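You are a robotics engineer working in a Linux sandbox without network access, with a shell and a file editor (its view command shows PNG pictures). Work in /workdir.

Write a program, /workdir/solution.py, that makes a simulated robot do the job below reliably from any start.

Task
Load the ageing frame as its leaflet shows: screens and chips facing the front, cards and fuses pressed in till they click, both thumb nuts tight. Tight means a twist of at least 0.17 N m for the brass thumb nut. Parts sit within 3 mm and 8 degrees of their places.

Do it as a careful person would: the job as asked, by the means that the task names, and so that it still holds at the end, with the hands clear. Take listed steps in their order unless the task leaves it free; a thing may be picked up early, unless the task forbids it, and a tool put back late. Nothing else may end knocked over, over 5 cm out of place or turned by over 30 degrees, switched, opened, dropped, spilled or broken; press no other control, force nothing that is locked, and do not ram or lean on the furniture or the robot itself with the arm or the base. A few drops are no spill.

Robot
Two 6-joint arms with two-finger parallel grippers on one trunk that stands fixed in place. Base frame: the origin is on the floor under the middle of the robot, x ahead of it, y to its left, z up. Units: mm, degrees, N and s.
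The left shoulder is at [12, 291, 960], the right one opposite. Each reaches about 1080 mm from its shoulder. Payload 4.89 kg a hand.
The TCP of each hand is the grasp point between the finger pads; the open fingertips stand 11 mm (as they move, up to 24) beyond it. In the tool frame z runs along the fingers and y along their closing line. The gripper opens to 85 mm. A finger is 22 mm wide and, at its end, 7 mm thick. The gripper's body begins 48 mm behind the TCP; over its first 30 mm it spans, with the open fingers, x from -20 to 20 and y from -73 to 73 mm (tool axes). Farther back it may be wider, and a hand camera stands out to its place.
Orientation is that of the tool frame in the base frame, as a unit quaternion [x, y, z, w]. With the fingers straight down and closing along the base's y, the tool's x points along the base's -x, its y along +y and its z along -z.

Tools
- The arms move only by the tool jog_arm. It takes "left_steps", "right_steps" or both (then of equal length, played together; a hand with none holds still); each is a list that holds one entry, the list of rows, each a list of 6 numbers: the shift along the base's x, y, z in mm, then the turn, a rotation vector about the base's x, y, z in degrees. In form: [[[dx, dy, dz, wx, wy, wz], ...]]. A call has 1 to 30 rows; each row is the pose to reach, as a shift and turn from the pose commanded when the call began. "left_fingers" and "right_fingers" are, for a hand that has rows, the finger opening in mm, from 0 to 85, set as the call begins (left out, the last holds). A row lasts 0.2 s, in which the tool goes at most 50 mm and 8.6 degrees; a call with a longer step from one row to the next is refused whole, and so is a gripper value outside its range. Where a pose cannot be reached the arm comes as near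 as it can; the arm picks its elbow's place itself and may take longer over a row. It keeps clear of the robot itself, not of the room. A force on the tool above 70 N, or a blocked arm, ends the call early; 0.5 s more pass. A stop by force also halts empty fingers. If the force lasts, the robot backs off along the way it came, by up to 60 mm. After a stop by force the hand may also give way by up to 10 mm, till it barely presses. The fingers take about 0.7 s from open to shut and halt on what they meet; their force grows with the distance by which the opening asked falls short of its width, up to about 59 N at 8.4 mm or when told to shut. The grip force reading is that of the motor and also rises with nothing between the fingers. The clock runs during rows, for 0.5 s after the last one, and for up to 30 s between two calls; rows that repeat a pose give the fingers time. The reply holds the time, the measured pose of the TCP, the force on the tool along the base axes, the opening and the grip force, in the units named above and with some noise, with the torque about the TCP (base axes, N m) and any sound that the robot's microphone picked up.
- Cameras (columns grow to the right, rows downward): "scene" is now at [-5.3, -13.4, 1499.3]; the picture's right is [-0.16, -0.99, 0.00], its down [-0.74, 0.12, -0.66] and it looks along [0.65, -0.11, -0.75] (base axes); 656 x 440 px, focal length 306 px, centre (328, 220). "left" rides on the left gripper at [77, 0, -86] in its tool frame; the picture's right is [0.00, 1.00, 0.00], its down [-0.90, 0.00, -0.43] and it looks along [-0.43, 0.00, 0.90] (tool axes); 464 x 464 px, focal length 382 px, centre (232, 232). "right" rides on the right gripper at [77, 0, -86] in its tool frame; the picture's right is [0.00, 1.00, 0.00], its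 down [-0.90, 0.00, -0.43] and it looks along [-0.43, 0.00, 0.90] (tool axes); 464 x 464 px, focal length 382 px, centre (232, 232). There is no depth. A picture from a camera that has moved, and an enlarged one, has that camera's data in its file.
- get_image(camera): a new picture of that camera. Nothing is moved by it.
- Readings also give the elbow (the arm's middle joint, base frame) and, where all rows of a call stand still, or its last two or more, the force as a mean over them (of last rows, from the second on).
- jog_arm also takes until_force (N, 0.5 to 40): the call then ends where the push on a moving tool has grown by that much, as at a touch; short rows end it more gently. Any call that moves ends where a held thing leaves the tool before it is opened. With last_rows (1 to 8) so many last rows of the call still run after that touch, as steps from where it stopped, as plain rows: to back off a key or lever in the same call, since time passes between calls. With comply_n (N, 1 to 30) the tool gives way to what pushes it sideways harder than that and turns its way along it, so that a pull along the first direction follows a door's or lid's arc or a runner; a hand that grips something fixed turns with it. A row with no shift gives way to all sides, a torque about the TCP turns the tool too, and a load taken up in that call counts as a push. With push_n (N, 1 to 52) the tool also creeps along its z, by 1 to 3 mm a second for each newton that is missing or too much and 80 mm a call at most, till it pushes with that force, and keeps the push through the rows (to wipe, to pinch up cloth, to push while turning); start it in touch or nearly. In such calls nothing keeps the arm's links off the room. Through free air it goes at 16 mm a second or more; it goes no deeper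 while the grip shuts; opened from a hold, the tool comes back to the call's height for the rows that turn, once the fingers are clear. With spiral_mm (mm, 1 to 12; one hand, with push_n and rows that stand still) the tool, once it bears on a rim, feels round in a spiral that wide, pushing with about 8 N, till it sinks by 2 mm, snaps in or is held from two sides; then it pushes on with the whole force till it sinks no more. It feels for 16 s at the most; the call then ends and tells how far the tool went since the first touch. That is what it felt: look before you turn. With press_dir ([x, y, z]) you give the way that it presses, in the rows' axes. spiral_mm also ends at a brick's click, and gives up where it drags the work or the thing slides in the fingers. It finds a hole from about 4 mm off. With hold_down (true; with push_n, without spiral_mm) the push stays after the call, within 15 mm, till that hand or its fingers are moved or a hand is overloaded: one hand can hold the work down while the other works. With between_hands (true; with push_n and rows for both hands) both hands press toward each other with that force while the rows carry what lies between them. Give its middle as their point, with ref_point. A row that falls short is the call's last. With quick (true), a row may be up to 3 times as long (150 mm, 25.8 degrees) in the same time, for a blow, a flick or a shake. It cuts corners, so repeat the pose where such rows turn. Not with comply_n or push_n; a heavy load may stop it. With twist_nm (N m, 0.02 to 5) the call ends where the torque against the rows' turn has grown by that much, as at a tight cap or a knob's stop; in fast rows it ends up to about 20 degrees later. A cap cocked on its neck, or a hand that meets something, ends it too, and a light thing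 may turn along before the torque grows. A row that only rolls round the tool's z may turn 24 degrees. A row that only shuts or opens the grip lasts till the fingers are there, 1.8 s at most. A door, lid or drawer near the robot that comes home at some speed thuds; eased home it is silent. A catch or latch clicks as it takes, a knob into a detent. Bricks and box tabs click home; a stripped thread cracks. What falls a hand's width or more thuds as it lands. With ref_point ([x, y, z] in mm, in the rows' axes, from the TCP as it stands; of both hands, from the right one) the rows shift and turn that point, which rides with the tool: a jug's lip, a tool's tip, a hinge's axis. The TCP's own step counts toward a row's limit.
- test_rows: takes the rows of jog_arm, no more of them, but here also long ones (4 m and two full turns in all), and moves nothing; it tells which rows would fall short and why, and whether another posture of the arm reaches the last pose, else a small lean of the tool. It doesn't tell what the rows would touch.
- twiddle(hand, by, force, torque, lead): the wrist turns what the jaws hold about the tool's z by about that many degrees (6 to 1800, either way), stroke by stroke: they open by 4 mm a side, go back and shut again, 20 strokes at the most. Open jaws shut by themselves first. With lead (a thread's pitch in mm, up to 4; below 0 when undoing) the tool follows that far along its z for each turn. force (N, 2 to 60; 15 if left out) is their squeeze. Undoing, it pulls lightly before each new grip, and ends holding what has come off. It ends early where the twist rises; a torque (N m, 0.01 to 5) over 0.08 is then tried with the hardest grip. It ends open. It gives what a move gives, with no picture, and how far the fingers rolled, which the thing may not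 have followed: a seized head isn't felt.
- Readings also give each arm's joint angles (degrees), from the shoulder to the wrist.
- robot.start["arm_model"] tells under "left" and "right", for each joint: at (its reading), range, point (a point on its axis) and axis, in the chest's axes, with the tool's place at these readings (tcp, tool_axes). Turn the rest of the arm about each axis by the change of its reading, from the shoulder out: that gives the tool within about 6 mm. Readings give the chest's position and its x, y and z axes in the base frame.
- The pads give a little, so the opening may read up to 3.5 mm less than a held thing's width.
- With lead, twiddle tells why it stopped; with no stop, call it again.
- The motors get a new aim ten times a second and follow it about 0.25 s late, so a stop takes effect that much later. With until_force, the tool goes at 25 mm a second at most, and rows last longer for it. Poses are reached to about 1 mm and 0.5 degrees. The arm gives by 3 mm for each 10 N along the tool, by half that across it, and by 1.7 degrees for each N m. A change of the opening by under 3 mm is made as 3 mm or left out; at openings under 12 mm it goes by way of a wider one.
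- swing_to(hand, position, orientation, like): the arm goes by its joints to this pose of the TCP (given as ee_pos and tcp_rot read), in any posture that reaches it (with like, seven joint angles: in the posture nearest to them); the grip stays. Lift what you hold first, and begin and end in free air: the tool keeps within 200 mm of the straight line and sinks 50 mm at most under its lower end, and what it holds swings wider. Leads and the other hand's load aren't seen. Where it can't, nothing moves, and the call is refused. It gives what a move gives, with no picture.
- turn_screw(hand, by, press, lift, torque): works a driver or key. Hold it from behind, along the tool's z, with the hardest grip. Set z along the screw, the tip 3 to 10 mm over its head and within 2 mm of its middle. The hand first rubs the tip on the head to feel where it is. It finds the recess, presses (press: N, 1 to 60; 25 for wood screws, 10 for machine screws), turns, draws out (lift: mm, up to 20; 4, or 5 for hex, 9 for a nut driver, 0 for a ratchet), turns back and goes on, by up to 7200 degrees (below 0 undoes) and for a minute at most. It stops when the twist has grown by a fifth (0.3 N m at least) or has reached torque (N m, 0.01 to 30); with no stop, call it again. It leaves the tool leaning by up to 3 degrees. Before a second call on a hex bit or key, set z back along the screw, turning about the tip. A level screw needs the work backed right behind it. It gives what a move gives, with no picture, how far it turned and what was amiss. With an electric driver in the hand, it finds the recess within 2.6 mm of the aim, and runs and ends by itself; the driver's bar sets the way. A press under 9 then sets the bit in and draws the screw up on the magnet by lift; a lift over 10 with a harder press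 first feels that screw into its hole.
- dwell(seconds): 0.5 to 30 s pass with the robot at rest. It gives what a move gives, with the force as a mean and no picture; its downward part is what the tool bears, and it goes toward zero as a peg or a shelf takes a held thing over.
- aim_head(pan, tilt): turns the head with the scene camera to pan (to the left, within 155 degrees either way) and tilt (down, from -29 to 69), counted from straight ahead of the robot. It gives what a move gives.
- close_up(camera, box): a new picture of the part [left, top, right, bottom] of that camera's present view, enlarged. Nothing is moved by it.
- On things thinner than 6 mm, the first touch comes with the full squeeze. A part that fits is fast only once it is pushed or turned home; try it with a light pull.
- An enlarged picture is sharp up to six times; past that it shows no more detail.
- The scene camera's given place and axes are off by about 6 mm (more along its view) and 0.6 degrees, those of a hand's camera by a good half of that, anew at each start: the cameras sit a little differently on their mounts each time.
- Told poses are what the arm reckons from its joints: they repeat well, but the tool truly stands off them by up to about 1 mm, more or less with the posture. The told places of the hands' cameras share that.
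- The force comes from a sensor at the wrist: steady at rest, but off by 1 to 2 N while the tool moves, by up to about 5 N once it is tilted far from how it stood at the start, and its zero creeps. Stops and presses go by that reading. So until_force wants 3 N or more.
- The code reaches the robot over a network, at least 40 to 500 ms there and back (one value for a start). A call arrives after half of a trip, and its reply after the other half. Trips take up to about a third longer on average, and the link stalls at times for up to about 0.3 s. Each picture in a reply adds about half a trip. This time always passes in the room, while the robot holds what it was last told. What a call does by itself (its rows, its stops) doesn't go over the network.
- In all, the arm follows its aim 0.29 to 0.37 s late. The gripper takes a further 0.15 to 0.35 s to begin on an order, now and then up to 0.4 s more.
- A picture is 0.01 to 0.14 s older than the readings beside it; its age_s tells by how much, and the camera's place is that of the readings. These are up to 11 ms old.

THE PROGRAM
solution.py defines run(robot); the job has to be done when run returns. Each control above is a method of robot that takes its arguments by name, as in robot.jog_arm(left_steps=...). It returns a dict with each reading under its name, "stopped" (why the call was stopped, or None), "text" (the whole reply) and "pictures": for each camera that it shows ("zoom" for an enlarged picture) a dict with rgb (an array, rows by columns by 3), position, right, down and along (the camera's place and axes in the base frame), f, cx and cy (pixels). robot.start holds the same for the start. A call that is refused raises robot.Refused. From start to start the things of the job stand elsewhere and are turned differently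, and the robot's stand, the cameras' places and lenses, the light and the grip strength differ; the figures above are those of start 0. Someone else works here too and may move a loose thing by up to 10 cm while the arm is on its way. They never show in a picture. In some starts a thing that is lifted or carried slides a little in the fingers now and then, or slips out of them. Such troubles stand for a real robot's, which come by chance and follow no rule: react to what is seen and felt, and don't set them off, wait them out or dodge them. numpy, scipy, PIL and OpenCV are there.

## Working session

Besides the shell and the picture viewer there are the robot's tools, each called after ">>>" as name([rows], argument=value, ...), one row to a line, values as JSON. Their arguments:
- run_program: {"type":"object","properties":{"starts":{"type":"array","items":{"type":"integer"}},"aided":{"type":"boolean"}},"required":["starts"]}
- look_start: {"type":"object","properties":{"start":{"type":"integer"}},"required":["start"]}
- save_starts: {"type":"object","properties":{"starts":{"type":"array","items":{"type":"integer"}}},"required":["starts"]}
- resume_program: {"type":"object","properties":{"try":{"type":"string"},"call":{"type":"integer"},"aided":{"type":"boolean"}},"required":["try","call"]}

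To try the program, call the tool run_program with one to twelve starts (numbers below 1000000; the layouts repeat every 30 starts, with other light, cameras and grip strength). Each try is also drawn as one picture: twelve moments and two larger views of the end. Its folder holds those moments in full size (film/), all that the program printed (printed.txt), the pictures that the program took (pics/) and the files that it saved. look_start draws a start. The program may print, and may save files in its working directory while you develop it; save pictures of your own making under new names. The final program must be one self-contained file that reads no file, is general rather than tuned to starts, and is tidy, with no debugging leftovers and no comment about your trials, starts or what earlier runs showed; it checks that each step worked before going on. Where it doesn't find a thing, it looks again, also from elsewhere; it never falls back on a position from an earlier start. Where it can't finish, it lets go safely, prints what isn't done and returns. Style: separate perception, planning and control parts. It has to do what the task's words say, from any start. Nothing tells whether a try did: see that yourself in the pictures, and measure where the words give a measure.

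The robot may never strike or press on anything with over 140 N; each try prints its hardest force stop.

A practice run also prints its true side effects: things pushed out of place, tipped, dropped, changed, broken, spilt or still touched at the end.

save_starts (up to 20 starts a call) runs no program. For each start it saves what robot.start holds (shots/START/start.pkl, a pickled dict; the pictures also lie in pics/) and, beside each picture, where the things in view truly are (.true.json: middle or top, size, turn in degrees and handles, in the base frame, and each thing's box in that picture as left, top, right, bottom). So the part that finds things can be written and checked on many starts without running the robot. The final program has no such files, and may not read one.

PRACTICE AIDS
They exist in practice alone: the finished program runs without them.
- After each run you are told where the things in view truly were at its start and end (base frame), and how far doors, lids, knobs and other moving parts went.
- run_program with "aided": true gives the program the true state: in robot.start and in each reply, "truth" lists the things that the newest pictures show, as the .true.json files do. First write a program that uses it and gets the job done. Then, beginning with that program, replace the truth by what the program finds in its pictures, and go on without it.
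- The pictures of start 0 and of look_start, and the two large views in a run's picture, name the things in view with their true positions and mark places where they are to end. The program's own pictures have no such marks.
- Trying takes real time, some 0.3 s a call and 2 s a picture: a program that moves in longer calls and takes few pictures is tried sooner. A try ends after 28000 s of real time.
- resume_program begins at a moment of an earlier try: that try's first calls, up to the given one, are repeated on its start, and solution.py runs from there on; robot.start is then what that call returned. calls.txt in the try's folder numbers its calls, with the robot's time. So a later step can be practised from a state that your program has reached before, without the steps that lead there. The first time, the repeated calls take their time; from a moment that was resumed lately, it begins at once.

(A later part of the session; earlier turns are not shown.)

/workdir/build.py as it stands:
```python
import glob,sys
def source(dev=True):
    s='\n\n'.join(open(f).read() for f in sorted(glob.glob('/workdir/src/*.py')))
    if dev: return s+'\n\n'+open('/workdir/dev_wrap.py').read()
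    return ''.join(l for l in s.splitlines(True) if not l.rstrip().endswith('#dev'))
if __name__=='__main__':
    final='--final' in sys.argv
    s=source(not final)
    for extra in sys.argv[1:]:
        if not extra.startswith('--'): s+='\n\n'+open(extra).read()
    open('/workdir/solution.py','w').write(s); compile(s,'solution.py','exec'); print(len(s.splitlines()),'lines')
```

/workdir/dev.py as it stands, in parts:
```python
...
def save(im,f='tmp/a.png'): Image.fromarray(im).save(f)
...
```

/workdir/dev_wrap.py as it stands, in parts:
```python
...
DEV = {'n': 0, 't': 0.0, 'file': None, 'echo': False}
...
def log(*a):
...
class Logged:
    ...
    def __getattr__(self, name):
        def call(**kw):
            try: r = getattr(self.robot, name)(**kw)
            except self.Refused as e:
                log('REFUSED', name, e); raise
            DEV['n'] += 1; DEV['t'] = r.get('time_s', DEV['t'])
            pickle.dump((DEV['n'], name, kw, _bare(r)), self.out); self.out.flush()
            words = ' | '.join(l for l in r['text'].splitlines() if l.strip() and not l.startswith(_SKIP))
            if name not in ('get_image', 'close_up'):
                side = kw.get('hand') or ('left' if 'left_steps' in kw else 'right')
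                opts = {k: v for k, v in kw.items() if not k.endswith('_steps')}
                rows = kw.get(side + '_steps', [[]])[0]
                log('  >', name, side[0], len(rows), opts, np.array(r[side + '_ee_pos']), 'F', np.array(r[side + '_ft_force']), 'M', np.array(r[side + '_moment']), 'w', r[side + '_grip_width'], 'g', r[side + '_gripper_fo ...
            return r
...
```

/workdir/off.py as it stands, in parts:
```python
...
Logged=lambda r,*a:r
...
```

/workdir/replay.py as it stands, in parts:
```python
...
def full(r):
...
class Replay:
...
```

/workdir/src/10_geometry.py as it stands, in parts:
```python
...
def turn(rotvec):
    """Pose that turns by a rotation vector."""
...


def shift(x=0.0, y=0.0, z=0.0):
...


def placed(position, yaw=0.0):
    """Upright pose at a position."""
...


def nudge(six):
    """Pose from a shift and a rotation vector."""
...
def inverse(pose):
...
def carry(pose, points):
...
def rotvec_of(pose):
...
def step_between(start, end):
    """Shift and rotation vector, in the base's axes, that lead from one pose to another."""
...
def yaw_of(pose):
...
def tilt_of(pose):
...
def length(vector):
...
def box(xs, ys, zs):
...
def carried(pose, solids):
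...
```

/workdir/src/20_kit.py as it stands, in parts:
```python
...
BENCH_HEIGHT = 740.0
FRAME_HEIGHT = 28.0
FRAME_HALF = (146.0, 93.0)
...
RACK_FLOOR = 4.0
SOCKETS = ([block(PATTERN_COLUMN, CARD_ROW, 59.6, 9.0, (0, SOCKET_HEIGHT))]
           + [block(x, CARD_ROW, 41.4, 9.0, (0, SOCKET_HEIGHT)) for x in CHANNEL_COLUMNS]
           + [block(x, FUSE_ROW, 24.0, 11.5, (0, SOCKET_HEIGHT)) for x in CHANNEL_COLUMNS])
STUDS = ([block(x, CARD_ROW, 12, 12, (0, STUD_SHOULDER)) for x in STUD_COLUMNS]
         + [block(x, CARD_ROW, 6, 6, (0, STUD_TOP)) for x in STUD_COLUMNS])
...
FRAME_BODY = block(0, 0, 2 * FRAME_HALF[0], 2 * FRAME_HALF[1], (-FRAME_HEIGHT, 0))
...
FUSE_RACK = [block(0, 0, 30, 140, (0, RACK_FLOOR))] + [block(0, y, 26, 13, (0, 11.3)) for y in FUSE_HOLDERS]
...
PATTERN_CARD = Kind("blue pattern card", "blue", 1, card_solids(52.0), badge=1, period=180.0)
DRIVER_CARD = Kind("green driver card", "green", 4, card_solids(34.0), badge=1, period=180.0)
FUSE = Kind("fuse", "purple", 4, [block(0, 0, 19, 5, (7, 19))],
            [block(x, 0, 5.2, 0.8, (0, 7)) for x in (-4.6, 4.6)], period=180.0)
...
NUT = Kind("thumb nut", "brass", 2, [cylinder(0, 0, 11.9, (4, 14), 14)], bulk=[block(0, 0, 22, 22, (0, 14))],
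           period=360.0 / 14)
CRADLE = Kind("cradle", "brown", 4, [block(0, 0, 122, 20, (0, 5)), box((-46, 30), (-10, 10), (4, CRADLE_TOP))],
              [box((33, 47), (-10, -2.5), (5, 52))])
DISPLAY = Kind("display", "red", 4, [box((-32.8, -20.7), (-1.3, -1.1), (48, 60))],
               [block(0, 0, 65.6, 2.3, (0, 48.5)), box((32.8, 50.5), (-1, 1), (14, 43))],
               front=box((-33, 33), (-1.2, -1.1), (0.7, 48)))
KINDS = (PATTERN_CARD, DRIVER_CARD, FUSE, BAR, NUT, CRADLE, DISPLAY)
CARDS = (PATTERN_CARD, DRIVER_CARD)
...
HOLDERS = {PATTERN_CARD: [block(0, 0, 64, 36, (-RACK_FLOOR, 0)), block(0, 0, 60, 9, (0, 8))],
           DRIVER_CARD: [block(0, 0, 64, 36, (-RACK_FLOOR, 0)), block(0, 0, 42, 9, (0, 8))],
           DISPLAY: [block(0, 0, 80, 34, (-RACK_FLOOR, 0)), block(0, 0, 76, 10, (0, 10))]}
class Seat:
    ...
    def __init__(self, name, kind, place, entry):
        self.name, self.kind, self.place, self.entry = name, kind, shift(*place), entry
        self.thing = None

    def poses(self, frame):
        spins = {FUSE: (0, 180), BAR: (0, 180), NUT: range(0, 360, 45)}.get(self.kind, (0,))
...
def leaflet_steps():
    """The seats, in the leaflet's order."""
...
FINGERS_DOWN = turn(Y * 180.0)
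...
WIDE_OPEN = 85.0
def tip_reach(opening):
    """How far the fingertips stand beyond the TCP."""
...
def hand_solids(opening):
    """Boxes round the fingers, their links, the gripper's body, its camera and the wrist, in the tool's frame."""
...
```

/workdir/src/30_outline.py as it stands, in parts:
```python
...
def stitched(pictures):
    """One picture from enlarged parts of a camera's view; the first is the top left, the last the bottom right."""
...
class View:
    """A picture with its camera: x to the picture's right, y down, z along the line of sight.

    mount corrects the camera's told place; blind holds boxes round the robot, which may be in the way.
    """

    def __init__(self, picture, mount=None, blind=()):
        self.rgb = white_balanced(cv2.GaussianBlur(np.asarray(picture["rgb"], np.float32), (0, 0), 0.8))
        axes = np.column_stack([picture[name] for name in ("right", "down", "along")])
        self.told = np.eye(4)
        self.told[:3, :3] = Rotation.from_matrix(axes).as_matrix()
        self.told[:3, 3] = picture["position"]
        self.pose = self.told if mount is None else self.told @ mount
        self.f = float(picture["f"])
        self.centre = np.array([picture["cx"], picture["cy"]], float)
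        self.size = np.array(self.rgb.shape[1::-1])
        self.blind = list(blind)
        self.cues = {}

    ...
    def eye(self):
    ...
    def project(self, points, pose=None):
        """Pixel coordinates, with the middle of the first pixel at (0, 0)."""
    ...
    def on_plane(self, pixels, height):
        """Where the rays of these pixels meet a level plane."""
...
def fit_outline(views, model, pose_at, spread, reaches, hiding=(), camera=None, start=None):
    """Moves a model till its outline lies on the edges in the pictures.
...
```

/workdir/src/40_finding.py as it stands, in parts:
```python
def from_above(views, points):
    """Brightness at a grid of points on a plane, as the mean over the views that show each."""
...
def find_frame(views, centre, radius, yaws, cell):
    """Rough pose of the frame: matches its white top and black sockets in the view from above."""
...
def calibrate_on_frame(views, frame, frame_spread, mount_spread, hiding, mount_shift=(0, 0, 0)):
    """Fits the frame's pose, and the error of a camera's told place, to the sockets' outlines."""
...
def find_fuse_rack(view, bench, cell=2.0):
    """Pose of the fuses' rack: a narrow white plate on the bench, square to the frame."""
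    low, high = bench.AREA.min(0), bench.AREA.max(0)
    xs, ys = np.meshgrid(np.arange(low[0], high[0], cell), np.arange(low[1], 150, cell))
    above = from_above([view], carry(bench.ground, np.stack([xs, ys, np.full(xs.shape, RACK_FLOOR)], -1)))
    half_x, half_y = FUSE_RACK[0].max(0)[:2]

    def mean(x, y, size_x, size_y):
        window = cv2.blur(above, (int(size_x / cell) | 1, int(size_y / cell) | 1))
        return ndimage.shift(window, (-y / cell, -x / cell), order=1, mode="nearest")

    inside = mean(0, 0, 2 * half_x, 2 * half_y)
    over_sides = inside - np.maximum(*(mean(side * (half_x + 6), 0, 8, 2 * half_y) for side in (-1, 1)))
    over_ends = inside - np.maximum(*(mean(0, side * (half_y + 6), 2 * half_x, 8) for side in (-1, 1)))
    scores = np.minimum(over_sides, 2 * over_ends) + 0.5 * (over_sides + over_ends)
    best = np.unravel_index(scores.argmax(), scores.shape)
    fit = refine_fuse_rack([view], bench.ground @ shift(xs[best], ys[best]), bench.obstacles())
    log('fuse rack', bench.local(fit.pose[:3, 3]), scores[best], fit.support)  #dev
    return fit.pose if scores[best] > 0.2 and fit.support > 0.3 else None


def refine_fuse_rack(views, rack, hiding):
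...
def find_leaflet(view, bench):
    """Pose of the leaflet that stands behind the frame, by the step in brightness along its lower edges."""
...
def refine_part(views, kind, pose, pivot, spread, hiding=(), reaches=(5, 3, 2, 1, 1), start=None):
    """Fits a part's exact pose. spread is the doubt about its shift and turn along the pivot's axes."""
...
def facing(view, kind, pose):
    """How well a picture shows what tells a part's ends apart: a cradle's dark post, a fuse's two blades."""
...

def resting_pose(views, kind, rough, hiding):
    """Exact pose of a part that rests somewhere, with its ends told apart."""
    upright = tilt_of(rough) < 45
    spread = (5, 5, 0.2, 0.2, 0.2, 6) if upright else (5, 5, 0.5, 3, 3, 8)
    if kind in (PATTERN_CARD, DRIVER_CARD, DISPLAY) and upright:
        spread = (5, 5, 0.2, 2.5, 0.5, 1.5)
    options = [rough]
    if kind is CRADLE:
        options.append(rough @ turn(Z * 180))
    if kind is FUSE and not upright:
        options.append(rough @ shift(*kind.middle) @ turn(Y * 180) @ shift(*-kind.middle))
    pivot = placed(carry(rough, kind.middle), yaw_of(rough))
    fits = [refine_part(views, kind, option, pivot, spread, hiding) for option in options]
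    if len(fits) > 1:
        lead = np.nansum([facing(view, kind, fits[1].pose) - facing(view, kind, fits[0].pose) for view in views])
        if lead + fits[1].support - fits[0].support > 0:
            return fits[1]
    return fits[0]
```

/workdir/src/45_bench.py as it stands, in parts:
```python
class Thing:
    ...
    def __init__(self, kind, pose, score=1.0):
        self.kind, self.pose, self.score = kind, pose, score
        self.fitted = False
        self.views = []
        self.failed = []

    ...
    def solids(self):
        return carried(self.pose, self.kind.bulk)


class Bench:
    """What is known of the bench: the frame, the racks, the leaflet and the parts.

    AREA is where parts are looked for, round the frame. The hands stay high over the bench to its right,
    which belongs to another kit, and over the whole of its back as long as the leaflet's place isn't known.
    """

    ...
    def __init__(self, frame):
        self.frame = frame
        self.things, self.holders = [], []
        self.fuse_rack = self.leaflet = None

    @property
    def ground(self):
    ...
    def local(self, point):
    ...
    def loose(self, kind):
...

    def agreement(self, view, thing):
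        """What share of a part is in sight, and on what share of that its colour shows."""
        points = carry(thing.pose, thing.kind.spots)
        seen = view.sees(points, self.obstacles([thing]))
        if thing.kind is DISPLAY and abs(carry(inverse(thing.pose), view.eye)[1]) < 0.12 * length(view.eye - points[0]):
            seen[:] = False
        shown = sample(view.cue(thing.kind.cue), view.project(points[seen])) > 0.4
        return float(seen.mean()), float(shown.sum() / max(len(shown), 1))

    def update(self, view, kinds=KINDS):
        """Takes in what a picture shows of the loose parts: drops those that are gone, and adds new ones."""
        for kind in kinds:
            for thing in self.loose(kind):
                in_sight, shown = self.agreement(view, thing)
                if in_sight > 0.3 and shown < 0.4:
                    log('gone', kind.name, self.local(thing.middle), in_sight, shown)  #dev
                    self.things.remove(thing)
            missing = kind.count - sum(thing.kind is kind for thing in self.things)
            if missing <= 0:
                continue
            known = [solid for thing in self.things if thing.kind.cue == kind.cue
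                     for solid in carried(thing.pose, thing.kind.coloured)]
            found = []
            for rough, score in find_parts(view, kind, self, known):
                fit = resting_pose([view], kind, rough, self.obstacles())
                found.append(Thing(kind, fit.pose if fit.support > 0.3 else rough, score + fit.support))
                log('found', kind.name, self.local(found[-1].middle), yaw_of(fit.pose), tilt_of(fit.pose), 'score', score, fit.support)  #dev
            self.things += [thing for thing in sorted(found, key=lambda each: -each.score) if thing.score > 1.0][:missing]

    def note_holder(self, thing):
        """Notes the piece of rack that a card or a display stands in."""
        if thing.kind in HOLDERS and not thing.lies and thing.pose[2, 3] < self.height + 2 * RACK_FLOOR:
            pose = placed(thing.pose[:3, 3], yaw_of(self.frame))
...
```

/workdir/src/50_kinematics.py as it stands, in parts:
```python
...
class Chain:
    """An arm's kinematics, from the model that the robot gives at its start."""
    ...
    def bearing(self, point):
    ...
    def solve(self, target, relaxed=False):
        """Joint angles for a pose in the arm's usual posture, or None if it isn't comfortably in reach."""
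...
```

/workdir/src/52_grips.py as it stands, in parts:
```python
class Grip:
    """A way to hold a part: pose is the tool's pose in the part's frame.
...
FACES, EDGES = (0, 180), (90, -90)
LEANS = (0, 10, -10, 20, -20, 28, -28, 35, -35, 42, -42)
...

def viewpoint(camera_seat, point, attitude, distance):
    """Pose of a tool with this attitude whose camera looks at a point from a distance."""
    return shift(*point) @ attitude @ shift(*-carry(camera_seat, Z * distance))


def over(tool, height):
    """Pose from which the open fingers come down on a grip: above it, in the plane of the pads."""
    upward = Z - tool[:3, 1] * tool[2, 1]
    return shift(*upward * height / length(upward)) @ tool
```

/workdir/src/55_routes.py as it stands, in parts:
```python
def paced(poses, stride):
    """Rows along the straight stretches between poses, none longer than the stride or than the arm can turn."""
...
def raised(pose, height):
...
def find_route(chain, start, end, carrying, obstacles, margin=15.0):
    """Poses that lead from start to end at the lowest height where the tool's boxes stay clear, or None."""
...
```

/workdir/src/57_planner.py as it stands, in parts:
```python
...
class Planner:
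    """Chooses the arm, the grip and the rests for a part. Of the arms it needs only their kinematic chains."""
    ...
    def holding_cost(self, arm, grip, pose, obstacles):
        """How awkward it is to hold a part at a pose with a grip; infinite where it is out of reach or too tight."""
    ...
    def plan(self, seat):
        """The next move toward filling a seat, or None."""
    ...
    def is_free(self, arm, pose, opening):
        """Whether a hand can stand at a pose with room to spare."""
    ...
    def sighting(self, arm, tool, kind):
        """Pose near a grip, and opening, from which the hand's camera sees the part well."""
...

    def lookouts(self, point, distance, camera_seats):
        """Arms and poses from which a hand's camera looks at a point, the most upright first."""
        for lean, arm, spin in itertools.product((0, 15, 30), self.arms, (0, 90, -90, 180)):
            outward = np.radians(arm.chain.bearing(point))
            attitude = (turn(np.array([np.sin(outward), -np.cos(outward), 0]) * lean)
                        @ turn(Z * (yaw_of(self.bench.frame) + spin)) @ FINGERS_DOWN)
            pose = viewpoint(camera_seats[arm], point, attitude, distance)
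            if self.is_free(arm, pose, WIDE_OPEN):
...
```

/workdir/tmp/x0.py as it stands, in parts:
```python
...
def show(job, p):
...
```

```bash
cd /workdir; cat > src/70_control.py <<'EOF'
# ======================================================================================================
# Control
# ======================================================================================================

class Link:
    """The robot's controls, with its newest readings and the number of clicks heard so far."""

    def __init__(self, robot):
        self.robot, self.readings = robot, dict(robot.start)
        self.clicks = 0

    def call(self, control, **arguments):
        reply = getattr(self.robot, control)(**arguments)
        self.readings.update(reply)
        self.clicks += sum(line.startswith("heard") and ("snap" in line or "click" in line)
                           for line in reply["text"].splitlines())
        return reply


class Arm:
    """One arm. bias corrects its told poses, so that both arms agree on where the frame is."""

    def __init__(self, link, side):
        self.link, self.side = link, side
        self.chain = Chain(link.readings, side)
        self.bias = np.eye(4)

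    def reading(self, name):
        return np.array(self.link.readings[f"{self.side}_{name}"], float)

    @property
    def pose(self):
        pose = shift(*self.reading("ee_pos"))
        pose[:3, :3] = Rotation.from_quat(self.reading("tcp_rot")).as_matrix()
        return self.bias @ pose

    @property
    def width(self):
        return float(self.reading("grip_width"))

    def solids(self):
        joints = self.reading("joint angles")[self.chain.used]
        return carried(self.pose, hand_solids(self.width)) + self.chain.solids(joints)

    def play(self, poses, opening=None, **options):
        """Runs through poses, one row each, and gives the last reply."""
        if opening is not None:
            options[f"{self.side}_fingers"] = round(float(np.clip(opening, 0, WIDE_OPEN)), 1)
        origin = self.pose
        for first in range(0, len(poses), 30):
            part = poses[first:first + 30]
            rows = [step_between(origin, pose).round(3).tolist() for pose in part]
            reply = self.link.call("jog_arm", **{f"{self.side}_steps": [rows]}, **options)
            origin = part[-1]
            if reply["stopped"] or length(step_between(self.pose, origin)) > 20:
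                break
        return reply

    def move(self, poses, opening=None, stride=45.0):
        """Moves through free air by way of these poses. Tells whether it arrived."""
        reply = self.play(paced([self.pose] + list(poses), stride) + [poses[-1]], opening)
        return not reply["stopped"] and length(step_between(self.pose, poses[-1])) < 5.0

    def feel(self, pose, force, stride):
        """Moves straight to a pose, but stops at a touch. Tells whether it was stopped."""
        return bool(self.play(paced([self.pose, pose], stride), until_force=force)["stopped"])

    def press(self, force, **options):
        """Pushes straight down with a force."""
        self.play([self.pose] * 4, push_n=force, press_dir=[0, 0, -1], **options)

    def set_fingers(self, opening):
        self.play([self.pose], opening)
        return self.width


class Camera:
    """The scene camera, or the one on an arm. mount corrects its told place."""

    def __init__(self, link, name, arms, arm=None):
        self.link, self.name, self.arms, self.arm = link, name, arms, arm
        self.whole = View(link.readings["pictures"][name])
        self.seat = inverse(arm.pose) @ self.whole.told if arm else self.whole.told
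        self.mount = None

    def look(self, points=None, margin=1.0, tiles=1):
        """A new picture. With points it is enlarged round them; it may be put together from tiles x tiles."""
        pose = self.arm.pose @ self.seat if self.arm else self.seat
        size, zoom, middle = self.whole.size, 1.0, self.whole.centre
        if points is not None:
            pixels = self.whole.project(points, pose if self.mount is None else pose @ self.mount) + 0.5
            zoom = min(6.0 / tiles, float(np.min(size / (margin * np.ptp(pixels, axis=0) + 1))))
            middle = (pixels.min(0) + pixels.max(0)) / 2
        if max(zoom, 1.0) * tiles < 1.15:
            picture = self.link.call("get_image", camera=self.name)["pictures"][self.name]
        else:
            extent = size / max(zoom, 1.0)
            corner = np.clip(middle - extent / 2, 0, size - extent)
            boxes = [np.r_[corner + extent * cell / tiles, corner + extent * np.add(cell, 1) / tiles]
                     for cell in itertools.product(range(tiles), repeat=2)]
            picture = stitched([self.link.call("close_up", camera=self.name, box=each.round(3).tolist())
                                ["pictures"]["zoom"] for each in boxes])
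        return View(picture, self.mount, [solid for arm in self.arms for solid in arm.solids()],
                    self.arm.bias if self.arm else None)
EOF
python3 - <<'EOF'
p='/workdir/src/30_outline.py'; s=open(p).read()
s=s.replace('''    mount corrects the camera's told place; blind holds boxes round the robot, which may be in the way.
''','''    mount and bias correct the camera's told place, in its own axes and in the base's; blind holds boxes
    round the robot, which may be in the way.
''').replace("def __init__(self, picture, mount=None, blind=()):","def __init__(self, picture, mount=None, blind=(), bias=None):").replace('''        self.told[:3, 3] = picture["position"]
''','''        self.told[:3, 3] = picture["position"]
        if bias is not None:
            self.told = bias @ self.told
''')
open(p,'w').write(s)
p='/workdir/src/40_finding.py'; s=open(p).read()
a=s.index('def resting_pose')
s=s[:a]+'''def resting_pose(views, kind, rough, hiding):
    """Exact pose of a part that rests somewhere, with its ends told apart. Two views also give its slant."""
    upright = tilt_of(rough) < 45
    spread = (5, 5, 0.2, 0.2, 0.2, 6) if upright else (5, 5, 0.5, 3, 3, 8)
    if kind in (PATTERN_CARD, DRIVER_CARD, DISPLAY) and upright:
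        spread = (5, 5, 0.2, 2.5, 0.5, 1.5)
    if len(views) > 1:
        spread = (5, 5, 3, 10, 10, 8)
    options = [rough]
    if kind is CRADLE:
        options.append(rough @ turn(Z * 180))
    if kind is FUSE and not upright:
        options.append(rough @ shift(*kind.middle) @ turn(Y * 180) @ shift(*-kind.middle))
    pivot = placed(carry(rough, kind.middle), yaw_of(rough))
    fits = [refine_part(views, kind, option, pivot, spread, hiding) for option in options]
    if len(fits) > 1:
        lead = np.nansum([facing(view, kind, fits[1].pose) - facing(view, kind, fits[0].pose) for view in views])
        log('facing', kind.name, lead, fits[0].support, fits[1].support)  #dev
        if lead + fits[1].support - fits[0].support > 0:
            return fits[1]
    return fits[0]


def held_pose(views, kind, tool, held, width, hiding):
    """Pose of a part between the pads, where it may have slid and swung in their plane."""
    pivot, best = tool @ shift(z=tip_reach(width) - 5), None
    guesses = [(0, 0, 0)] + [each for each in itertools.product((0, 6, -6), (0, 6, -4), (0, 12, -12)) if any(each)]
    for x, z, swing in guesses:
        fit = refine_part(views, kind, tool @ held, pivot, (3, 0.7, 3, 0.7, 5, 0.7), hiding,
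                          start=np.array([x, 0, z, 0, swing, 0.0]))
        if best is None or fit.support > best.support + 0.05:
            best = fit
        if best.support > 0.65:
            break
    return best


def frame_as_seen(view, frame, hiding):
    """The frame's pose by the sockets in one picture, which cancels that camera's errors."""
    pivot = placed(view.on_plane(view.size / 2, frame[2, 3]), yaw_of(frame))
    in_pivot = inverse(pivot) @ frame
    return fit_outline([view], lambda eye: {"dark": SOCKETS},
                       lambda values: pivot @ placed((*values[:2], 0), values[2]) @ in_pivot, (1, 1, 0.2), (2, 1, 1), hiding)
'''
open(p,'w').write(s)
EOF
cat > src/74_station.py <<'EOF'
class Trouble(Exception):
    """Something that the job can't get past."""


class Station:
    """The robot at the bench: it takes its hands about, and keeps what is known of the bench up to date."""

    def __init__(self, robot):
        self.link = Link(robot)
        self.arms = [Arm(self.link, side) for side in ("right", "left")]
        self.scene = Camera(self.link, "scene", self.arms)
        self.cameras = {arm: Camera(self.link, arm.side, self.arms, arm) for arm in self.arms}
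        self.bench = self.planner = None

    def travel(self, arm, pose, opening=None, load=(), but=(), stride=45.0):
        """Takes a hand to a pose, over whatever is in the way. Tells whether it arrived."""
        carrying = hand_solids(arm.width) + list(load) + ([] if opening is None else hand_solids(opening))
        obstacles = self.bench.obstacles(but, unknown=True) if self.bench else []
        route = find_route(arm.chain, arm.pose, pose, carrying, obstacles)
        if route is None: log('NO ROUTE', arm.side, pose[:3, 3])  #dev
        return route is not None and arm.move(route, opening, stride)

    def park(self, arms):
        for arm in arms:
            pose = shift(380, np.copysign(400, arm.chain.points[0, 1]), 1100) @ FINGERS_DOWN
            if length(step_between(arm.pose, pose)) > 10 and not self.travel(arm, pose):
                arm.move([raised(arm.pose, 80)], stride=15)
                self.travel(arm, pose)

    def call_up(self, arm):
        """Makes an arm ready for work, with the other one out of its way."""
        self.park([other for other in self.arms if other is not arm])
        if self.cameras[arm].mount is None:
            fit = self.calibrate(arm, self.socket_views(arm), (1, 1, 0.7, 0.15))
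            arm.bias = self.bench.frame @ inverse(fit.pose)

    def socket_views(self, arm):
        """Pictures of the frame's sockets from several sides."""
        camera, frame, views = self.cameras[arm], self.bench.frame, []
        target = carry(frame, (6, 43, 0))
        for spin, least_lean, distance in ((0, 0, 210), (90, 0, 250), (180, 0, 210), (180, 25, 210)):
            for lean in range(least_lean, 41, 10):
                pose = viewpoint(arm.chain, camera.seat, target, yaw_of(frame) + spin, lean, distance)
                if arm.chain.solve(pose) is not None and self.travel(arm, pose, WIDE_OPEN):
                    views.append(camera.look())
                    break
        return views

    def calibrate(self, arm, views, frame_spread):
        """Finds the place of an arm's camera, and the frame as that arm reckons."""
        hiding = carried(self.bench.frame, STUDS) + [solid for thing in self.bench.things for solid in thing.solids()]
        fit, self.cameras[arm].mount = calibrate_on_frame(views, self.bench.frame, frame_spread, (4, 0.5), hiding)
        log('calibrated', arm.side, fit.pose[:3, 3], yaw_of(fit.pose), fit.values, fit.support)  #dev
        return fit

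    def set_up(self):
        """Finds the frame, first with the scene camera and then with a hand's, and calibrates both on it."""
        self.park(self.arms)
        view = self.scene.look()
        frame, score = find_frame([view], view.on_plane(view.centre, BENCH_HEIGHT + FRAME_HEIGHT), 399,
                                  range(-90, 91, 3), 3.0)
        view = self.scene.look(carry(frame, FRAME_BODY), 1.25)
        rough, score = find_frame([view], frame[:3, 3], 24, yaw_of(frame) + np.arange(-4, 4.1), 1.5)
        log('frame', rough[:3, 3], yaw_of(rough), score)  #dev
        if score < 0.5:
            raise Trouble("the frame wasn't found")
        self.bench = bench = Bench(rough)
        self.planner = Planner(bench, self.arms)
        views = self.socket_views(self.arms[0])
        bench.frame, _ = find_frame(views, rough[:3, 3], 39, yaw_of(rough) + np.arange(-2, 2.1), 1.5)
        fit = self.calibrate(self.arms[0], views, (10, 10, 3, 1.5))
        if fit.support < 0.6:
            raise Trouble("the frame's sockets weren't made out")
        bench.frame = fit.pose
        apart = (bench.frame - rough)[:3, 3] @ view.told[:3, :3]
        _, self.scene.mount = calibrate_on_frame([view], bench.frame, (0.01,) * 4, (6, 0.6),
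                                                 carried(bench.frame, STUDS), apart)

    def survey(self):
        """Finds the loose parts anew with the scene camera, and those that it misses with a hand's."""
        self.park(self.arms)
        bench = self.bench
        view = self.scene.look(carry(bench.ground, bench.AREA), tiles=2)
        if bench.leaflet is None:
            bench.leaflet = find_leaflet(view, bench)
        if bench.fuse_rack is None:
            bench.fuse_rack = find_fuse_rack(view, bench)
        bench.update(view)
        self.search()

    def look_at(self, point, distance, spins=(0, 90, -90, 180)):
        """Brings a hand's camera to bear on a point, and gives that camera, or None."""
        seats = {arm: camera.seat for arm, camera in self.cameras.items()}
        for arm, pose in self.planner.lookouts(point, distance, spins, seats):
            self.call_up(arm)
            if self.travel(arm, pose, WIDE_OPEN):
                return self.cameras[arm]
        return None

    def search(self):
        """Looks over the bench with a hand's camera till no part is missing."""
        bench = self.bench
        spots = sorted(carry(bench.ground, box((-260, -20, 220), (-110, 110), [0])),
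                       key=lambda spot: length(spot - bench.last_loss))
        for spins, spot in itertools.product(((0, 90, -90, 180), (180, -90, 90)), spots):
            if not bench.missing():
                break
            log('search', [kind.name for kind in bench.missing()], bench.local(spot))  #dev
            camera = self.look_at(spot, 380, spins)
            if camera:
                bench.update(camera.look(tiles=2), bench.missing())

    def inspect(self, camera, thing):
        """Takes a close picture of a part and corrects its pose by it. Tells whether it was there."""
        bench, kind = self.bench, thing.kind
        view = camera.look(surroundings(thing, 16))
        hiding = bench.obstacles([thing])
        fit = resting_pose([view], kind, thing.pose, hiding)
        if thing.views and length(carry(fit.pose, kind.middle) - thing.middle) < 4:
            fit = resting_pose([view] + thing.views[-2:], kind, fit.pose, hiding)
        else:
            thing.views = []
        log('inspect', kind.name, len(thing.views), show(self, fit.pose), 'moved', step_between(thing.pose, fit.pose), fit.support, fit.count)  #dev
        if fit.support < 0.5:
            bench.lose(thing)
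            bench.update(camera.look(tiles=2))
            return False
        thing.pose = fit.pose
        if thing.lies:
            thing.views.append(view)
        bench.note_holder(thing)
        return True

    def study(self, thing):
        """Looks at a lying part from two sides, since it may lean on something, and at the rack beside it."""
        bench, rack_views = self.bench, []
        for spins in ((0, 180), (90, -90)):
            camera = self.look_at(thing.middle, 200, spins)
            if camera and not self.inspect(camera, thing):
                return
            if camera and bench.fuse_rack is not None and length(bench.fuse_rack[:3, 3] - thing.middle) < 100:
                rack_views.append(camera.look(carry(bench.fuse_rack, FUSE_RACK[0]), 1.2))
        thing.studied = True
        if rack_views:
            fit = refine_fuse_rack(rack_views, bench.fuse_rack, [each for other in bench.things for each in other.solids()])
            log('rack', bench.local(fit.pose[:3, 3]), fit.values, fit.support)  #dev
            if fit.support > 0.5:
                bench.fuse_rack = fit.pose
EOF
cat > src/76_trip.py <<'EOF'
class Mishap(Exception):
    """A move went wrong, or doesn't suit any more; the job looks again and plans anew."""


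class Trip:
    """Carries out one move: takes the part, brings it to its target and leaves it there."""

    TIGHT = 0.25

    def __init__(self, station, move):
        self.station, self.bench, self.planner = station, station.bench, station.planner
        self.thing, self.kind, self.arm, self.grip = move.thing, move.thing.kind, move.arm, move.grip
        self.target, self.seat = move.target, move.seat
        self.camera = station.cameras[self.arm]
        self.held = None
        self.first_click = None

    def run(self):
        self.station.call_up(self.arm)
        self.sight()
        origin = self.thing.pose
        self.take()
        if self.seat and self.bring(self.target, self.seat.entry) and self.set_in():
            self.let_go()
            self.confirm()
        elif not self.seat and self.bring(self.target, 8.0):
            self.put_down(self.target)
        else:
            self.bring(origin, 10.0)
            self.put_down(origin)
            self.fail("it didn't go in")

    def fail(self, reason):
        self.thing.failed.append(self.grip)
        raise Mishap(reason)

    def go_to_sighting(self, pose):
        place, opening = self.planner.sighting(self.arm, pose @ self.grip.pose, self.kind)
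        return self.station.travel(self.arm, place, opening or self.grip.opening)

    def sight(self):
        """Looks at the part from near its grip, and makes sure that the grip still suits."""
        if not self.go_to_sighting(self.thing.pose):
            self.fail("there is no way to it")
        if not self.station.inspect(self.camera, self.thing):
            raise Mishap("it isn't there any more")
        obstacles = self.bench.obstacles([self.thing], unknown=True)
        if self.planner.holding_cost(self.arm, self.grip, self.thing.pose, obstacles) == np.inf:
            raise Mishap("the grip doesn't suit")

    def take(self):
        arm, grip, thing = self.arm, self.grip, self.thing
        tool = thing.pose @ grip.pose
        if not self.station.travel(arm, over(tool, 30), grip.opening):
            self.fail("there is no way to it")
        arm.set_fingers(grip.opening)
        thing.views = []
        touched = arm.feel(over(tool, 6), 5, 4.0) or arm.feel(tool, 4, 1.5)
        short = arm.pose[2, 3] - tool[2, 3]
        if touched and short < 1.5:
            arm.move([raised(arm.pose, 0.6)])
        gripped = short < 1.5 and abs(arm.set_fingers(0) - grip.width) < 1.5
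        slack = inverse(arm.pose) @ tool
        log('take', touched, short, arm.width, slack[:3, 3], rotvec_of(slack))  #dev
        if not gripped:
            self.let_go()
            thing.studied = False
            self.fail("the fingers didn't get hold of it")
        self.held = nudge(np.r_[slack[:3, 3], rotvec_of(slack)] * (1, 0, 1, 0, 1, 0)) @ inverse(grip.pose)
        arm.move([raised(arm.pose, 14)], stride=4)
        self.check_hold()

    def check_hold(self):
        if self.arm.width < 0.5 * self.grip.width or self.arm.width < self.grip.width - 3:
            self.thing.pose = self.arm.pose @ self.held
            self.bench.lose(self.thing)
            self.held = None
            self.arm.move([raised(self.arm.pose, 40)], self.grip.opening, stride=10)
            raise Mishap("it slipped out of the fingers")

    def tool_for(self, pose, height):
        return raised(pose, height) @ inverse(self.held)

    def height_over(self, pose):
        return (self.arm.pose @ self.held)[2, 3] - pose[2, 3]

    def bring(self, pose, entry):
        """Carries the part to just above a pose. Tells whether it arrived."""
        arrived = self.station.travel(self.arm, self.tool_for(pose, entry + 8), stride=35,
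                                      load=carried(self.held, self.kind.bulk), but=[self.thing])
        self.check_hold()
        return arrived

    def aim(self):
        """Measures how the part sits in the fingers, and gives its target as the same picture shows it."""
        arm, bench = self.arm, self.bench
        self.thing.pose = arm.pose @ self.held
        points = surroundings(self.thing, 14)
        views = [self.camera.look(points), self.station.scene.look(points, 1.3)]
        fit = held_pose(views, self.kind, arm.pose, self.held, self.grip.width, bench.obstacles([self.thing]))
        log('in hand', fit.values, fit.support, fit.count)  #dev
        if fit.support > 0.4:
            self.thing.pose, self.held = fit.pose, inverse(arm.pose) @ fit.pose
        if self.seat and self.seat.clicks:
            frame = frame_as_seen(views[0], bench.frame, [each for thing in bench.things for each in thing.solids()])
            log('frame as seen', frame.values, frame.support, frame.count)  #dev
        return self.target

    def lower(self, pose, entry):
        """Lowers the part toward a pose till it touches."""
        self.arm.move([self.tool_for(pose, entry + 5)], stride=3)
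        self.arm.move([self.tool_for(pose, entry + 2.5)], stride=1.5)
        log('above', show(self.station, self.arm.pose @ self.held))  #dev
        self.arm.feel(self.tool_for(pose, -3), 4, 1.0)
        log('contact', show(self.station, self.arm.pose @ self.held))  #dev
        self.check_hold()

    @property
    def clicked(self):
        return self.station.link.clicks > self.first_click

    def set_in(self):
        """Brings the part home in its seat. Tells whether it went in."""
        arm, entry = self.arm, self.seat.entry
        self.first_click = self.station.link.clicks
        for _ in range(3):
            goal = self.aim()
            self.lower(goal, entry)
            if self.kind is NUT:
                if self.height_over(goal) < entry + 1.5:
                    return self.screw_down()
            elif self.height_over(goal) > entry - 2.5:
                arm.press(10, spiral_mm=2.5)
                log('spiral', show(self.station, arm.pose @ self.held))  #dev
            if self.seat.clicks:
                for force in (25, 50):
                    if not self.clicked and (force < 30 or self.height_over(goal) < entry - 0.7):
                        arm.press(force)
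                        log('push', force, show(self.station, arm.pose @ self.held))  #dev
            elif self.kind is not NUT and self.height_over(goal) > 1.5:
                arm.feel(self.tool_for(goal, -3), 8, 1.0)
                log('deeper', show(self.station, arm.pose @ self.held))  #dev
            self.check_hold()
            if self.clicked or self.height_over(goal) < (entry - 3 if self.seat.clicks else 2.0):
                return True
            arm.move([raised(arm.pose, entry + 8 - self.height_over(goal))], stride=3)
            self.check_hold()
        return False

    def screw_down(self):
        """Runs a nut down its stud and tightens it."""
        for _ in range(5):
            before = self.arm.pose[2, 3]
            reply = self.station.link.call("twiddle", hand=self.arm.side, by=1800, force=20, torque=self.TIGHT, lead=1)
            log('twiddle', reply['stopped'], {k: v for k, v in reply.items() if not k.startswith(('left', 'right', 'chest', 'truth', 'text', 'pictures'))}, show(self.station, self.arm.pose @ self.held))  #dev
            if reply["stopped"] or before - self.arm.pose[2, 3] < 0.5 or reply["strokes"] < 6:
                break
        return True

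    def let_go(self):
        self.arm.set_fingers(self.grip.opening)
        self.held = None
        self.arm.move([over(self.arm.pose, 25)], stride=6)

    def put_down(self, pose):
        self.aim()
        self.lower(pose, 8.0)
        if self.kind in HOLDERS and self.height_over(pose) > 3:
            self.arm.press(10, spiral_mm=2.5)
        self.thing.pose = self.arm.pose @ self.held
        self.thing.studied = self.height_over(pose) < 1.5 and not self.seat
        self.let_go()

    def press_home(self):
        """Presses on the part's top with the shut fingers till it clicks. Tells whether it is home."""
        arm = self.arm
        grip = self.planner.press_grip(arm, self.thing, self.target)
        if grip is None or not self.station.travel(arm, raised(self.target, 20) @ grip.pose, 0):
            return False
        tool = self.target @ grip.pose
        arm.set_fingers(0)
        arm.feel(raised(tool, -2), 5, 1.5)
        for force in (30, 52):
            if not self.clicked:
                arm.press(force)
        proud = arm.pose[2, 3] - tool[2, 3]
        log('pressed home', self.clicked, proud)  #dev
        arm.move([raised(arm.pose, 25)], stride=6)
        return self.clicked or abs(proud) < 1.0

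    def confirm(self):
        """Looks whether the part sits in its seat, and presses it home if it hasn't clicked yet."""
        thing, kind, bench = self.thing, self.kind, self.bench
        thing.pose = self.target
        self.go_to_sighting(self.target)
        view = self.camera.look(surroundings(thing, 16))
        fit = refine_part([view], kind, self.target, self.target @ shift(*kind.middle), (3, 2, 3, 2, 4, 1.5),
                          bench.obstacles([thing]))
        off = step_between(self.target, fit.pose)
        log('seated', show(self.station, fit.pose), fit.support, truth_near(self.station, thing))  #dev
        if fit.support < 0.4:
            bench.lose(thing)
            raise Mishap("it isn't in its seat")
        in_line = length(off[:2]) < 3.0 and length(off[3:]) < 7.0
        if not (in_line and ((self.clicked or self.press_home()) if self.seat.clicks else off[2] < 3.0)):
            thing.pose = fit.pose
            self.fail("it doesn't sit right")
        thing.fitted, self.seat.thing = True, thing
EOF
cat > src/80_job.py <<'EOF'
# ======================================================================================================
# The job
# ======================================================================================================

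class Job:
    MOVES_PER_SEAT = 14

    def __init__(self, robot):
        self.station = Station(robot)
        self.seats = leaflet_steps()

    def next_move(self, seat):
        """Plans the next move for a seat, after a new look at the bench if a part is missing or nothing suits."""
        station = self.station
        for second_look in (False, True):
            if second_look or station.bench.missing():
                station.survey()
            move = station.planner.plan(seat)
            doubtful = [move.thing] if move else station.bench.loose(seat.kind)
            for thing in doubtful:
                if thing.lies and not thing.studied:
                    station.study(thing)
                    return None
            if move:
                return move
        raise Trouble(f"no part for {seat.name} was found within reach")

    def fill(self, seat):
        for _ in range(self.MOVES_PER_SEAT):
            move = self.next_move(seat)
            try:
                if move:
                    log('MOVE', seat.name, 'seat' if move.seat else ('rest', show(self.station, move.target)), move.arm.side, move.grip.label, move.cost, 'from', show(self.station, move.thing.pose))  #dev
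                    Trip(self.station, move).run()
            except Mishap as mishap:
                print(f"{seat.name}: {mishap}")
                log('MISHAP', seat.name, str(mishap))  #dev
            if seat.thing:
                return
        raise Trouble(f"{seat.name} couldn't be fitted")

    def run(self):
        self.station.set_up()
        for seat in self.seats:
            self.fill(seat)
        self.station.park(self.station.arms)


def run(robot):
    robot = Logged(robot)  #dev
    job = Job(robot)
    try:
        job.run()
    except (Trouble, robot.Refused) as trouble:
        print(f"Stopped: {trouble}")
        log('STOPPED', str(trouble))  #dev
    undone = [seat.name for seat in job.seats if not seat.thing]
    print("Not done: " + ", ".join(undone) if undone else "The frame is loaded.")
EOF
python3 - <<'EOF'
p='/workdir/src/45_bench.py'; s=open(p).read()
s=s.replace('''        self.views = []
''','''        self.studied = False
        self.views = []
''')
s=s.replace('''        return carried(self.pose, self.kind.bulk)

''','''        return carried(self.pose, self.kind.bulk)


def surroundings(thing, margin):
    """Points that span a part with a margin round it."""
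    points = np.concatenate(thing.solids())
    return np.concatenate([points + margin * step for step in (X, -X, Y, -Y)])

''',1)
s=s.replace('''        self.fuse_rack = self.leaflet = None
''','''        self.fuse_rack = self.leaflet = None
        self.last_loss = frame[:3, 3]
''')
s=s.replace('''    def agreement(self''','''    def missing(self):
        return [kind for kind in KINDS if sum(thing.kind is kind for thing in self.things) < kind.count]

    def lose(self, thing):
        self.things.remove(thing)
        self.last_loss = thing.middle

    def agreement(self''')
s=s.replace("                    self.things.remove(thing)\n            missing","                    self.lose(thing)\n            missing")
s=s.replace('''if thing.score > 1.0][:missing]
''','''if thing.score > 1.0][:missing]
        for thing in self.things:
            if not any(length(pose[:3, 3] - thing.pose[:3, 3]) < 15 for _, pose in self.holders):
                self.note_holder(thing)
''')
open(p,'w').write(s)
p='/workdir/src/20_kit.py'; s=open(p).read()
s=s.replace('''        self.thing = None

''','''        self.clicks = kind is FUSE or kind in CARDS
        self.thing = None

''')
open(p,'w').write(s)
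p='/workdir/src/52_grips.py'; s=open(p).read()
a=s.index('def viewpoint'); b=s.index('def over(')
s=s[:a]+'''def viewpoint(chain, camera_seat, point, yaw, lean, distance):
    """Pose of a tool whose camera looks at a point from a distance. It leans toward the arm's shoulder."""
    outward = np.radians(chain.bearing(point))
    attitude = turn(np.array([np.sin(outward), -np.cos(outward), 0]) * lean) @ turn(Z * yaw) @ FINGERS_DOWN
    return shift(*point) @ attitude @ shift(*-carry(camera_seat, Z * distance))


'''+s[b:]
open(p,'w').write(s)
p='/workdir/src/57_planner.py'; s=open(p).read()
a=s.index('    def lookouts')
s=s[:a]+'''    def lookouts(self, point, distance, spins, camera_seats):
        """Arms and poses from which a hand's camera looks at a point, the handiest first."""
        for arm, lean, spin in itertools.product(self.arms, (0, 15, 30), spins):
            pose = viewpoint(arm.chain, camera_seats[arm], point, yaw_of(self.bench.frame) + spin, lean, distance)
            if self.is_free(arm, pose, WIDE_OPEN):
                yield arm, pose

    def press_grip(self, arm, thing, pose):
        """The handiest way to set the shut fingers on top of a part, or None."""
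        obstacles = self.bench.obstacles([thing], unknown=True)
        grips = [Grip((0, 0, thing.kind.height), spin, lean, -11 * np.sin(np.radians(abs(lean))), 0, 0)
                 for spin in FACES + EDGES for lean in LEANS[:5]]
        costs = [self.holding_cost(arm, grip, pose, obstacles) for grip in grips]
        return grips[int(np.argmin(costs))] if min(costs) < np.inf else None
'''
open(p,'w').write(s)
p='/workdir/dev_wrap.py'; s=open(p).read()
s=s.replace("_SKIP = ","""def show(station, p):
    q = inverse(station.bench.frame) @ p
    return np.r_[q[:3, 3], rotvec_of(q)]
def truth_near(station, thing):
    T = [t for t in station.link.readings.get('truth', []) if length(np.array(t['centre']) - thing.middle) < 32 and thing.kind.name.split()[-1] in t['name']]
    return [(station.bench.local(t['centre']), t['foot_top_z'], t['yaw'], t['tilt']) for t in T]
_SKIP = """)
s=s.replace("words = ' | '.join(l for l in r['text'].splitlines() if l.strip() and not l.startswith(_SKIP))","words = ' | '.join(l for l in r['text'].splitlines() if l.strip() and not l.startswith(_SKIP) and 'joints allow' not in l).replace('the force on the tool changed by as much as was asked; the commanded pose now lies on the row\\'s line, as far along as the tool got', 'touch')")
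open(p,'w').write(s)
p='/workdir/build.py'; s=open(p).read()
open(p,'w').write(s)
EOF
python3 build.py; cat > tmp/t1.py <<'EOF'
exec(open('/workdir/off.py').read())
R=replay.Replay(13); job=Job(R)
try: job.run()
except replay.Ended as e: print('ended',e)
EOF
time python3 tmp/t1.py | cut -c1-220
```

```text
1800 lines
[4 0s] frame [ 677.03 -169.38  768.  ] -45.00 0.83
[12 0s] calibrated right [ 683.55 -185.13  768.21] -45.09 [-0.76 -0.53  0.21 -0.09  2.55  0.27  3.02  0.21 -0.04  0.12] 0.96
[17 0s] leaflet [ 14. 226. -28.] -48.09 0.54
[17 0s] fuse rack [ 96. -34. -28.] 0.30 0.00
[17 0s] found blue pattern card [210.56  83.96  15.05] -44.88 1.14 score 0.89 0.56
[17 0s] found green driver card [210.64 151.7   15.05] -44.96 1.10 score 0.84 0.62
[17 0s] found green driver card [210.84 117.88  15.05] -44.89 1.27 score 0.82 0.62
[17 0s] found green driver card [210.9   50.22  15.05] -44.99 1.26 score 0.81 0.56
[17 0s] found green driver card [210.83  16.35  15.05] -44.90 1.63 score 0.81 0.59
[17 0s] facing fuse 0.40 0.94 0.94
[17 0s] found fuse [ 152.75 -137.97  -25.5 ] 156.06 90.08 score 0.81 0.94
[17 0s] facing fuse 0.13 1.00 1.00
[17 0s] found fuse [ 262.89 -130.26  -25.5 ] -174.14 89.93 score 0.83 1.00
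[17 0s] facing fuse -0.05 0.81 0.81
[17 0s] found fuse [194.54 -90.28 -25.51] -42.05 90.03 score 0.79 0.81
[17 0s] found fuse [199.93 -36.85 -10.3 ] -44.48 0.00 score 0.71 1.00
[17 0s] found clamp bar [-10.52 127.5  -24.01] -45.65 0.04 score 0.77 0.95
[17 0s] found thumb nut [  47.7  -155.23  -19.  ] -0.06 0.00 score 0.88 0.73
[17 0s] found thumb nut [ 103.41 -134.52  -19.  ] -0.14 0.00 score 0.88 0.77
[17 0s] facing cradle -0.83 0.98 0.92
[17 0s] found cradle [-271.03  251.96  -20.88] 90.04 0.01 score 0.80 0.98
[17 0s] facing cradle -0.95 0.99 0.87
[17 0s] found cradle [-256.75   85.54  -20.88] -47.12 0.01 score 0.71 0.99
[17 0s] facing cradle -0.79 1.00 0.88
[17 0s] found cradle [-229.52  170.57  -20.88] -46.99 0.01 score 0.72 1.00
[17 0s] facing cradle -0.86 0.81 0.76
[17 0s] found cradle [ -76.92 -159.26  -20.88] 159.25 0.02 score 0.61 0.81
[17 0s] found display [-265.38  -37.63   30.  ] -45.06 2.62 score 0.93 0.90
[17 0s] found display [-265.23  -71.55   30.  ] -45.09 2.16 score 0.91 0.92
[17 0s] found display [-265.14 -105.56   30.  ] -45.00 1.67 score 0.90 0.90
[17 0s] found display [-265.57 -139.44   30.  ] -45.02 1.04 score 0.87 0.82
[17 0s] MOVE pattern card seat right ((0, 0, 39), 0, 0, 4.50) 0.37 from [210.55  84.74 -23.99   1.14   0.01   0.21]
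[19 0s] inspect blue pattern card 0 [212.53  86.9  -23.98   1.54   0.05  -0.28] moved [ 2.93  0.12  0.01  0.31 -0.25 -0.49] 0.99 130
pattern card: there is no way to it
[19 0s] MISHAP pattern card there is no way to it
[19 0s] MOVE pattern card seat right ((0, 0, 39), 180, 0, 4.50) 1.76 from [212.53  86.9  -23.98   1.54   0.05  -0.28]
pattern card: there is no way to it
[19 0s] MISHAP pattern card there is no way to it
[19 0s] MOVE pattern card seat right ((0, 0, 39), 0, 10, 4.50) 3.94 from [212.53  86.9  -23.98   1.54   0.05  -0.28]
pattern card: there is no way to it
[19 0s] MISHAP pattern card there is no way to it
[19 0s] MOVE pattern card seat right ((0, 0, 39), 180, 10, 4.50) 5.29 from [212.53  86.9  -23.98   1.54   0.05  -0.28]
pattern card: there is no way to it
[19 0s] MISHAP pattern card there is no way to it
[19 0s] MOVE pattern card seat right ((0, 0, 39), 0, -10, 4.50) 7.00 from [212.53  86.9  -23.98   1.54   0.05  -0.28]
pattern card: there is no way to it
[19 0s] MISHAP pattern card there is no way to it
[19 0s] MOVE pattern card seat right ((0, 0, 39), 180, 20, 4.50) 8.94 from [212.53  86.9  -23.98   1.54   0.05  -0.28]
pattern card: there is no way to it
[19 0s] MISHAP pattern card there is no way to it
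[19 0s] MOVE pattern card seat right ((0, 0, 39), 0, 0, 4.50) 10.40 from [212.53  86.9  -23.98   1.54   0.05  -0.28]
ended (26, 'jog_arm')
real	0m9.724s
user	0m9.197s
sys	0m0.365s
```

```bash
cd /workdir; cat > tmp/t2.py <<'EOF'
exec(open('/workdir/off.py').read())
DEV['echo']=False
R=replay.Replay(13); job=Job(R); st=job.station
st.set_up(); st.park(st.arms); bench=st.bench
view=st.scene.look(carry(bench.ground,bench.AREA),tiles=2)
cell=1.0
low, high = bench.AREA.min(0), bench.AREA.max(0)
xs, ys = np.meshgrid(np.arange(low[0], high[0], cell), np.arange(low[1], 150, cell))
above = from_above([view], carry(bench.ground, np.stack([xs, ys, np.full(xs.shape, RACK_FLOOR)], -1)))
print(above[152,630], above[152,660], above[152,600], above[240,430], above.min(), above.max())
from PIL import Image
im=Image.fromarray(np.clip(128+above[::-1]*160,0,255).astype(np.uint8)).convert('RGB')
raw=Image.fromarray(np.clip(view.rgb,0,255).astype(np.uint8)).resize((750,503))
o=Image.new('RGB',(750,900)); o.paste(im,(0,0)); o.paste(raw,(0,395)); o.save('tmp/a.png')
EOF
python3 tmp/t2.py
```

```text
-0.1910883 -0.02175743 -0.32766095 0.31951943 -2.0899305 0.50317657
```

View /workdir/tmp/a.png

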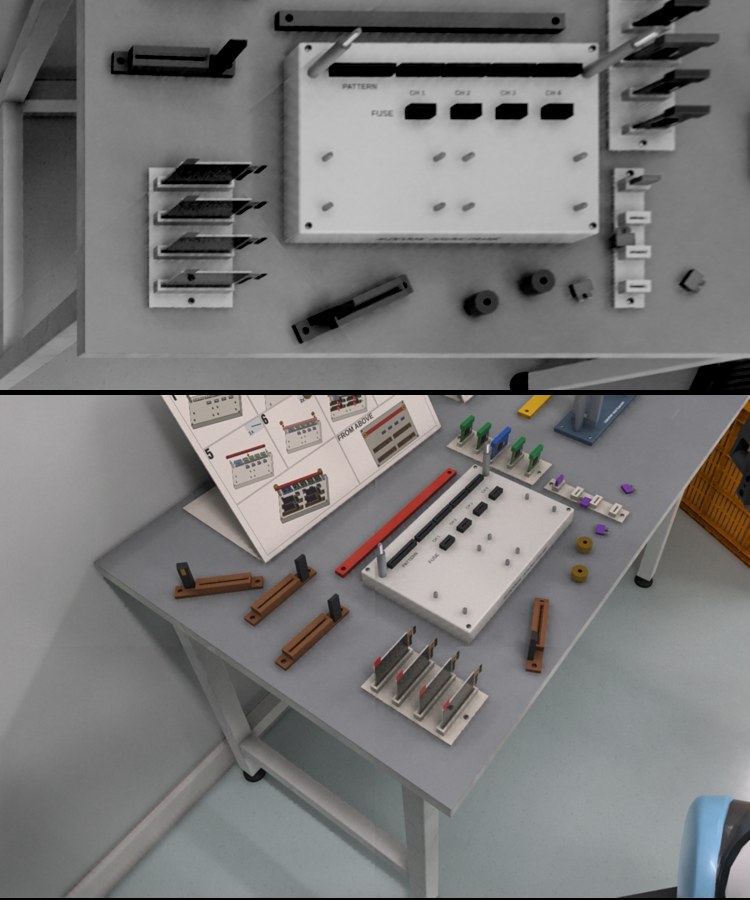

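```bash
cd /workdir; python3 - <<'EOF'
p='src/40_finding.py'; s=open(p).read()
a=s.index('    half_x, half_y = FUSE_RACK[0]'); b=s.index('    best = np.unravel_index(scores.argmax()')
s=s[:a]+'''    half_x, half_y = FUSE_RACK[0].max(0)[:2]

    def at(image, offset):
        return ndimage.shift(image, -offset[1::-1] / cell, order=1, mode="nearest")

    def step(outward, distance, span):
        fall = np.clip(at(above, -3 * outward) - at(above, 3 * outward), -0.25, 0.25)
        window = np.where(outward[:2] == 0, int(span / cell) | 1, 1)
        return at(cv2.blur(fall, tuple(window.tolist())), outward * distance)

    scores = (np.minimum(step(X, half_x, 2 * half_y), step(-X, half_x, 2 * half_y))
              + 0.25 * (step(Y, half_y, 2 * half_x) + step(-Y, half_y, 2 * half_x)))
    scores[(abs(xs) < FRAME_HALF[0] + half_x) & (abs(ys) < FRAME_HALF[1] + half_y)] = 0
'''+s[b:]
s=s.replace("return fit.pose if scores[best] > 0.2 and fit.support > 0.3 else None","return fit.pose if scores[best] > 0.12 and fit.support > 0.25 else None")
open(p,'w').write(s)
EOF
python3 tmp/t1.py | cut -c1-220 | grep -i "rack\|fuse"; python3 build.py
```

```text
[17 0s] fuse rack [199.04 -87.41 -28.  ] 0.21 0.40
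[17 0s] facing fuse 0.40 0.94 0.94
[17 0s] found fuse [ 152.75 -137.97  -25.5 ] 156.06 90.08 score 0.81 0.94
[17 0s] facing fuse 0.13 1.00 1.00
[17 0s] found fuse [ 262.89 -130.26  -25.5 ] -174.14 89.93 score 0.83 1.00
[17 0s] facing fuse 0.00 0.92 0.92
[17 0s] found fuse [190.14 -91.51 -21.51] 142.77 89.80 score 0.79 0.92
[17 0s] found fuse [199.93 -36.85 -10.3 ] -44.48 0.00 score 0.71 1.00
1803 lines
```

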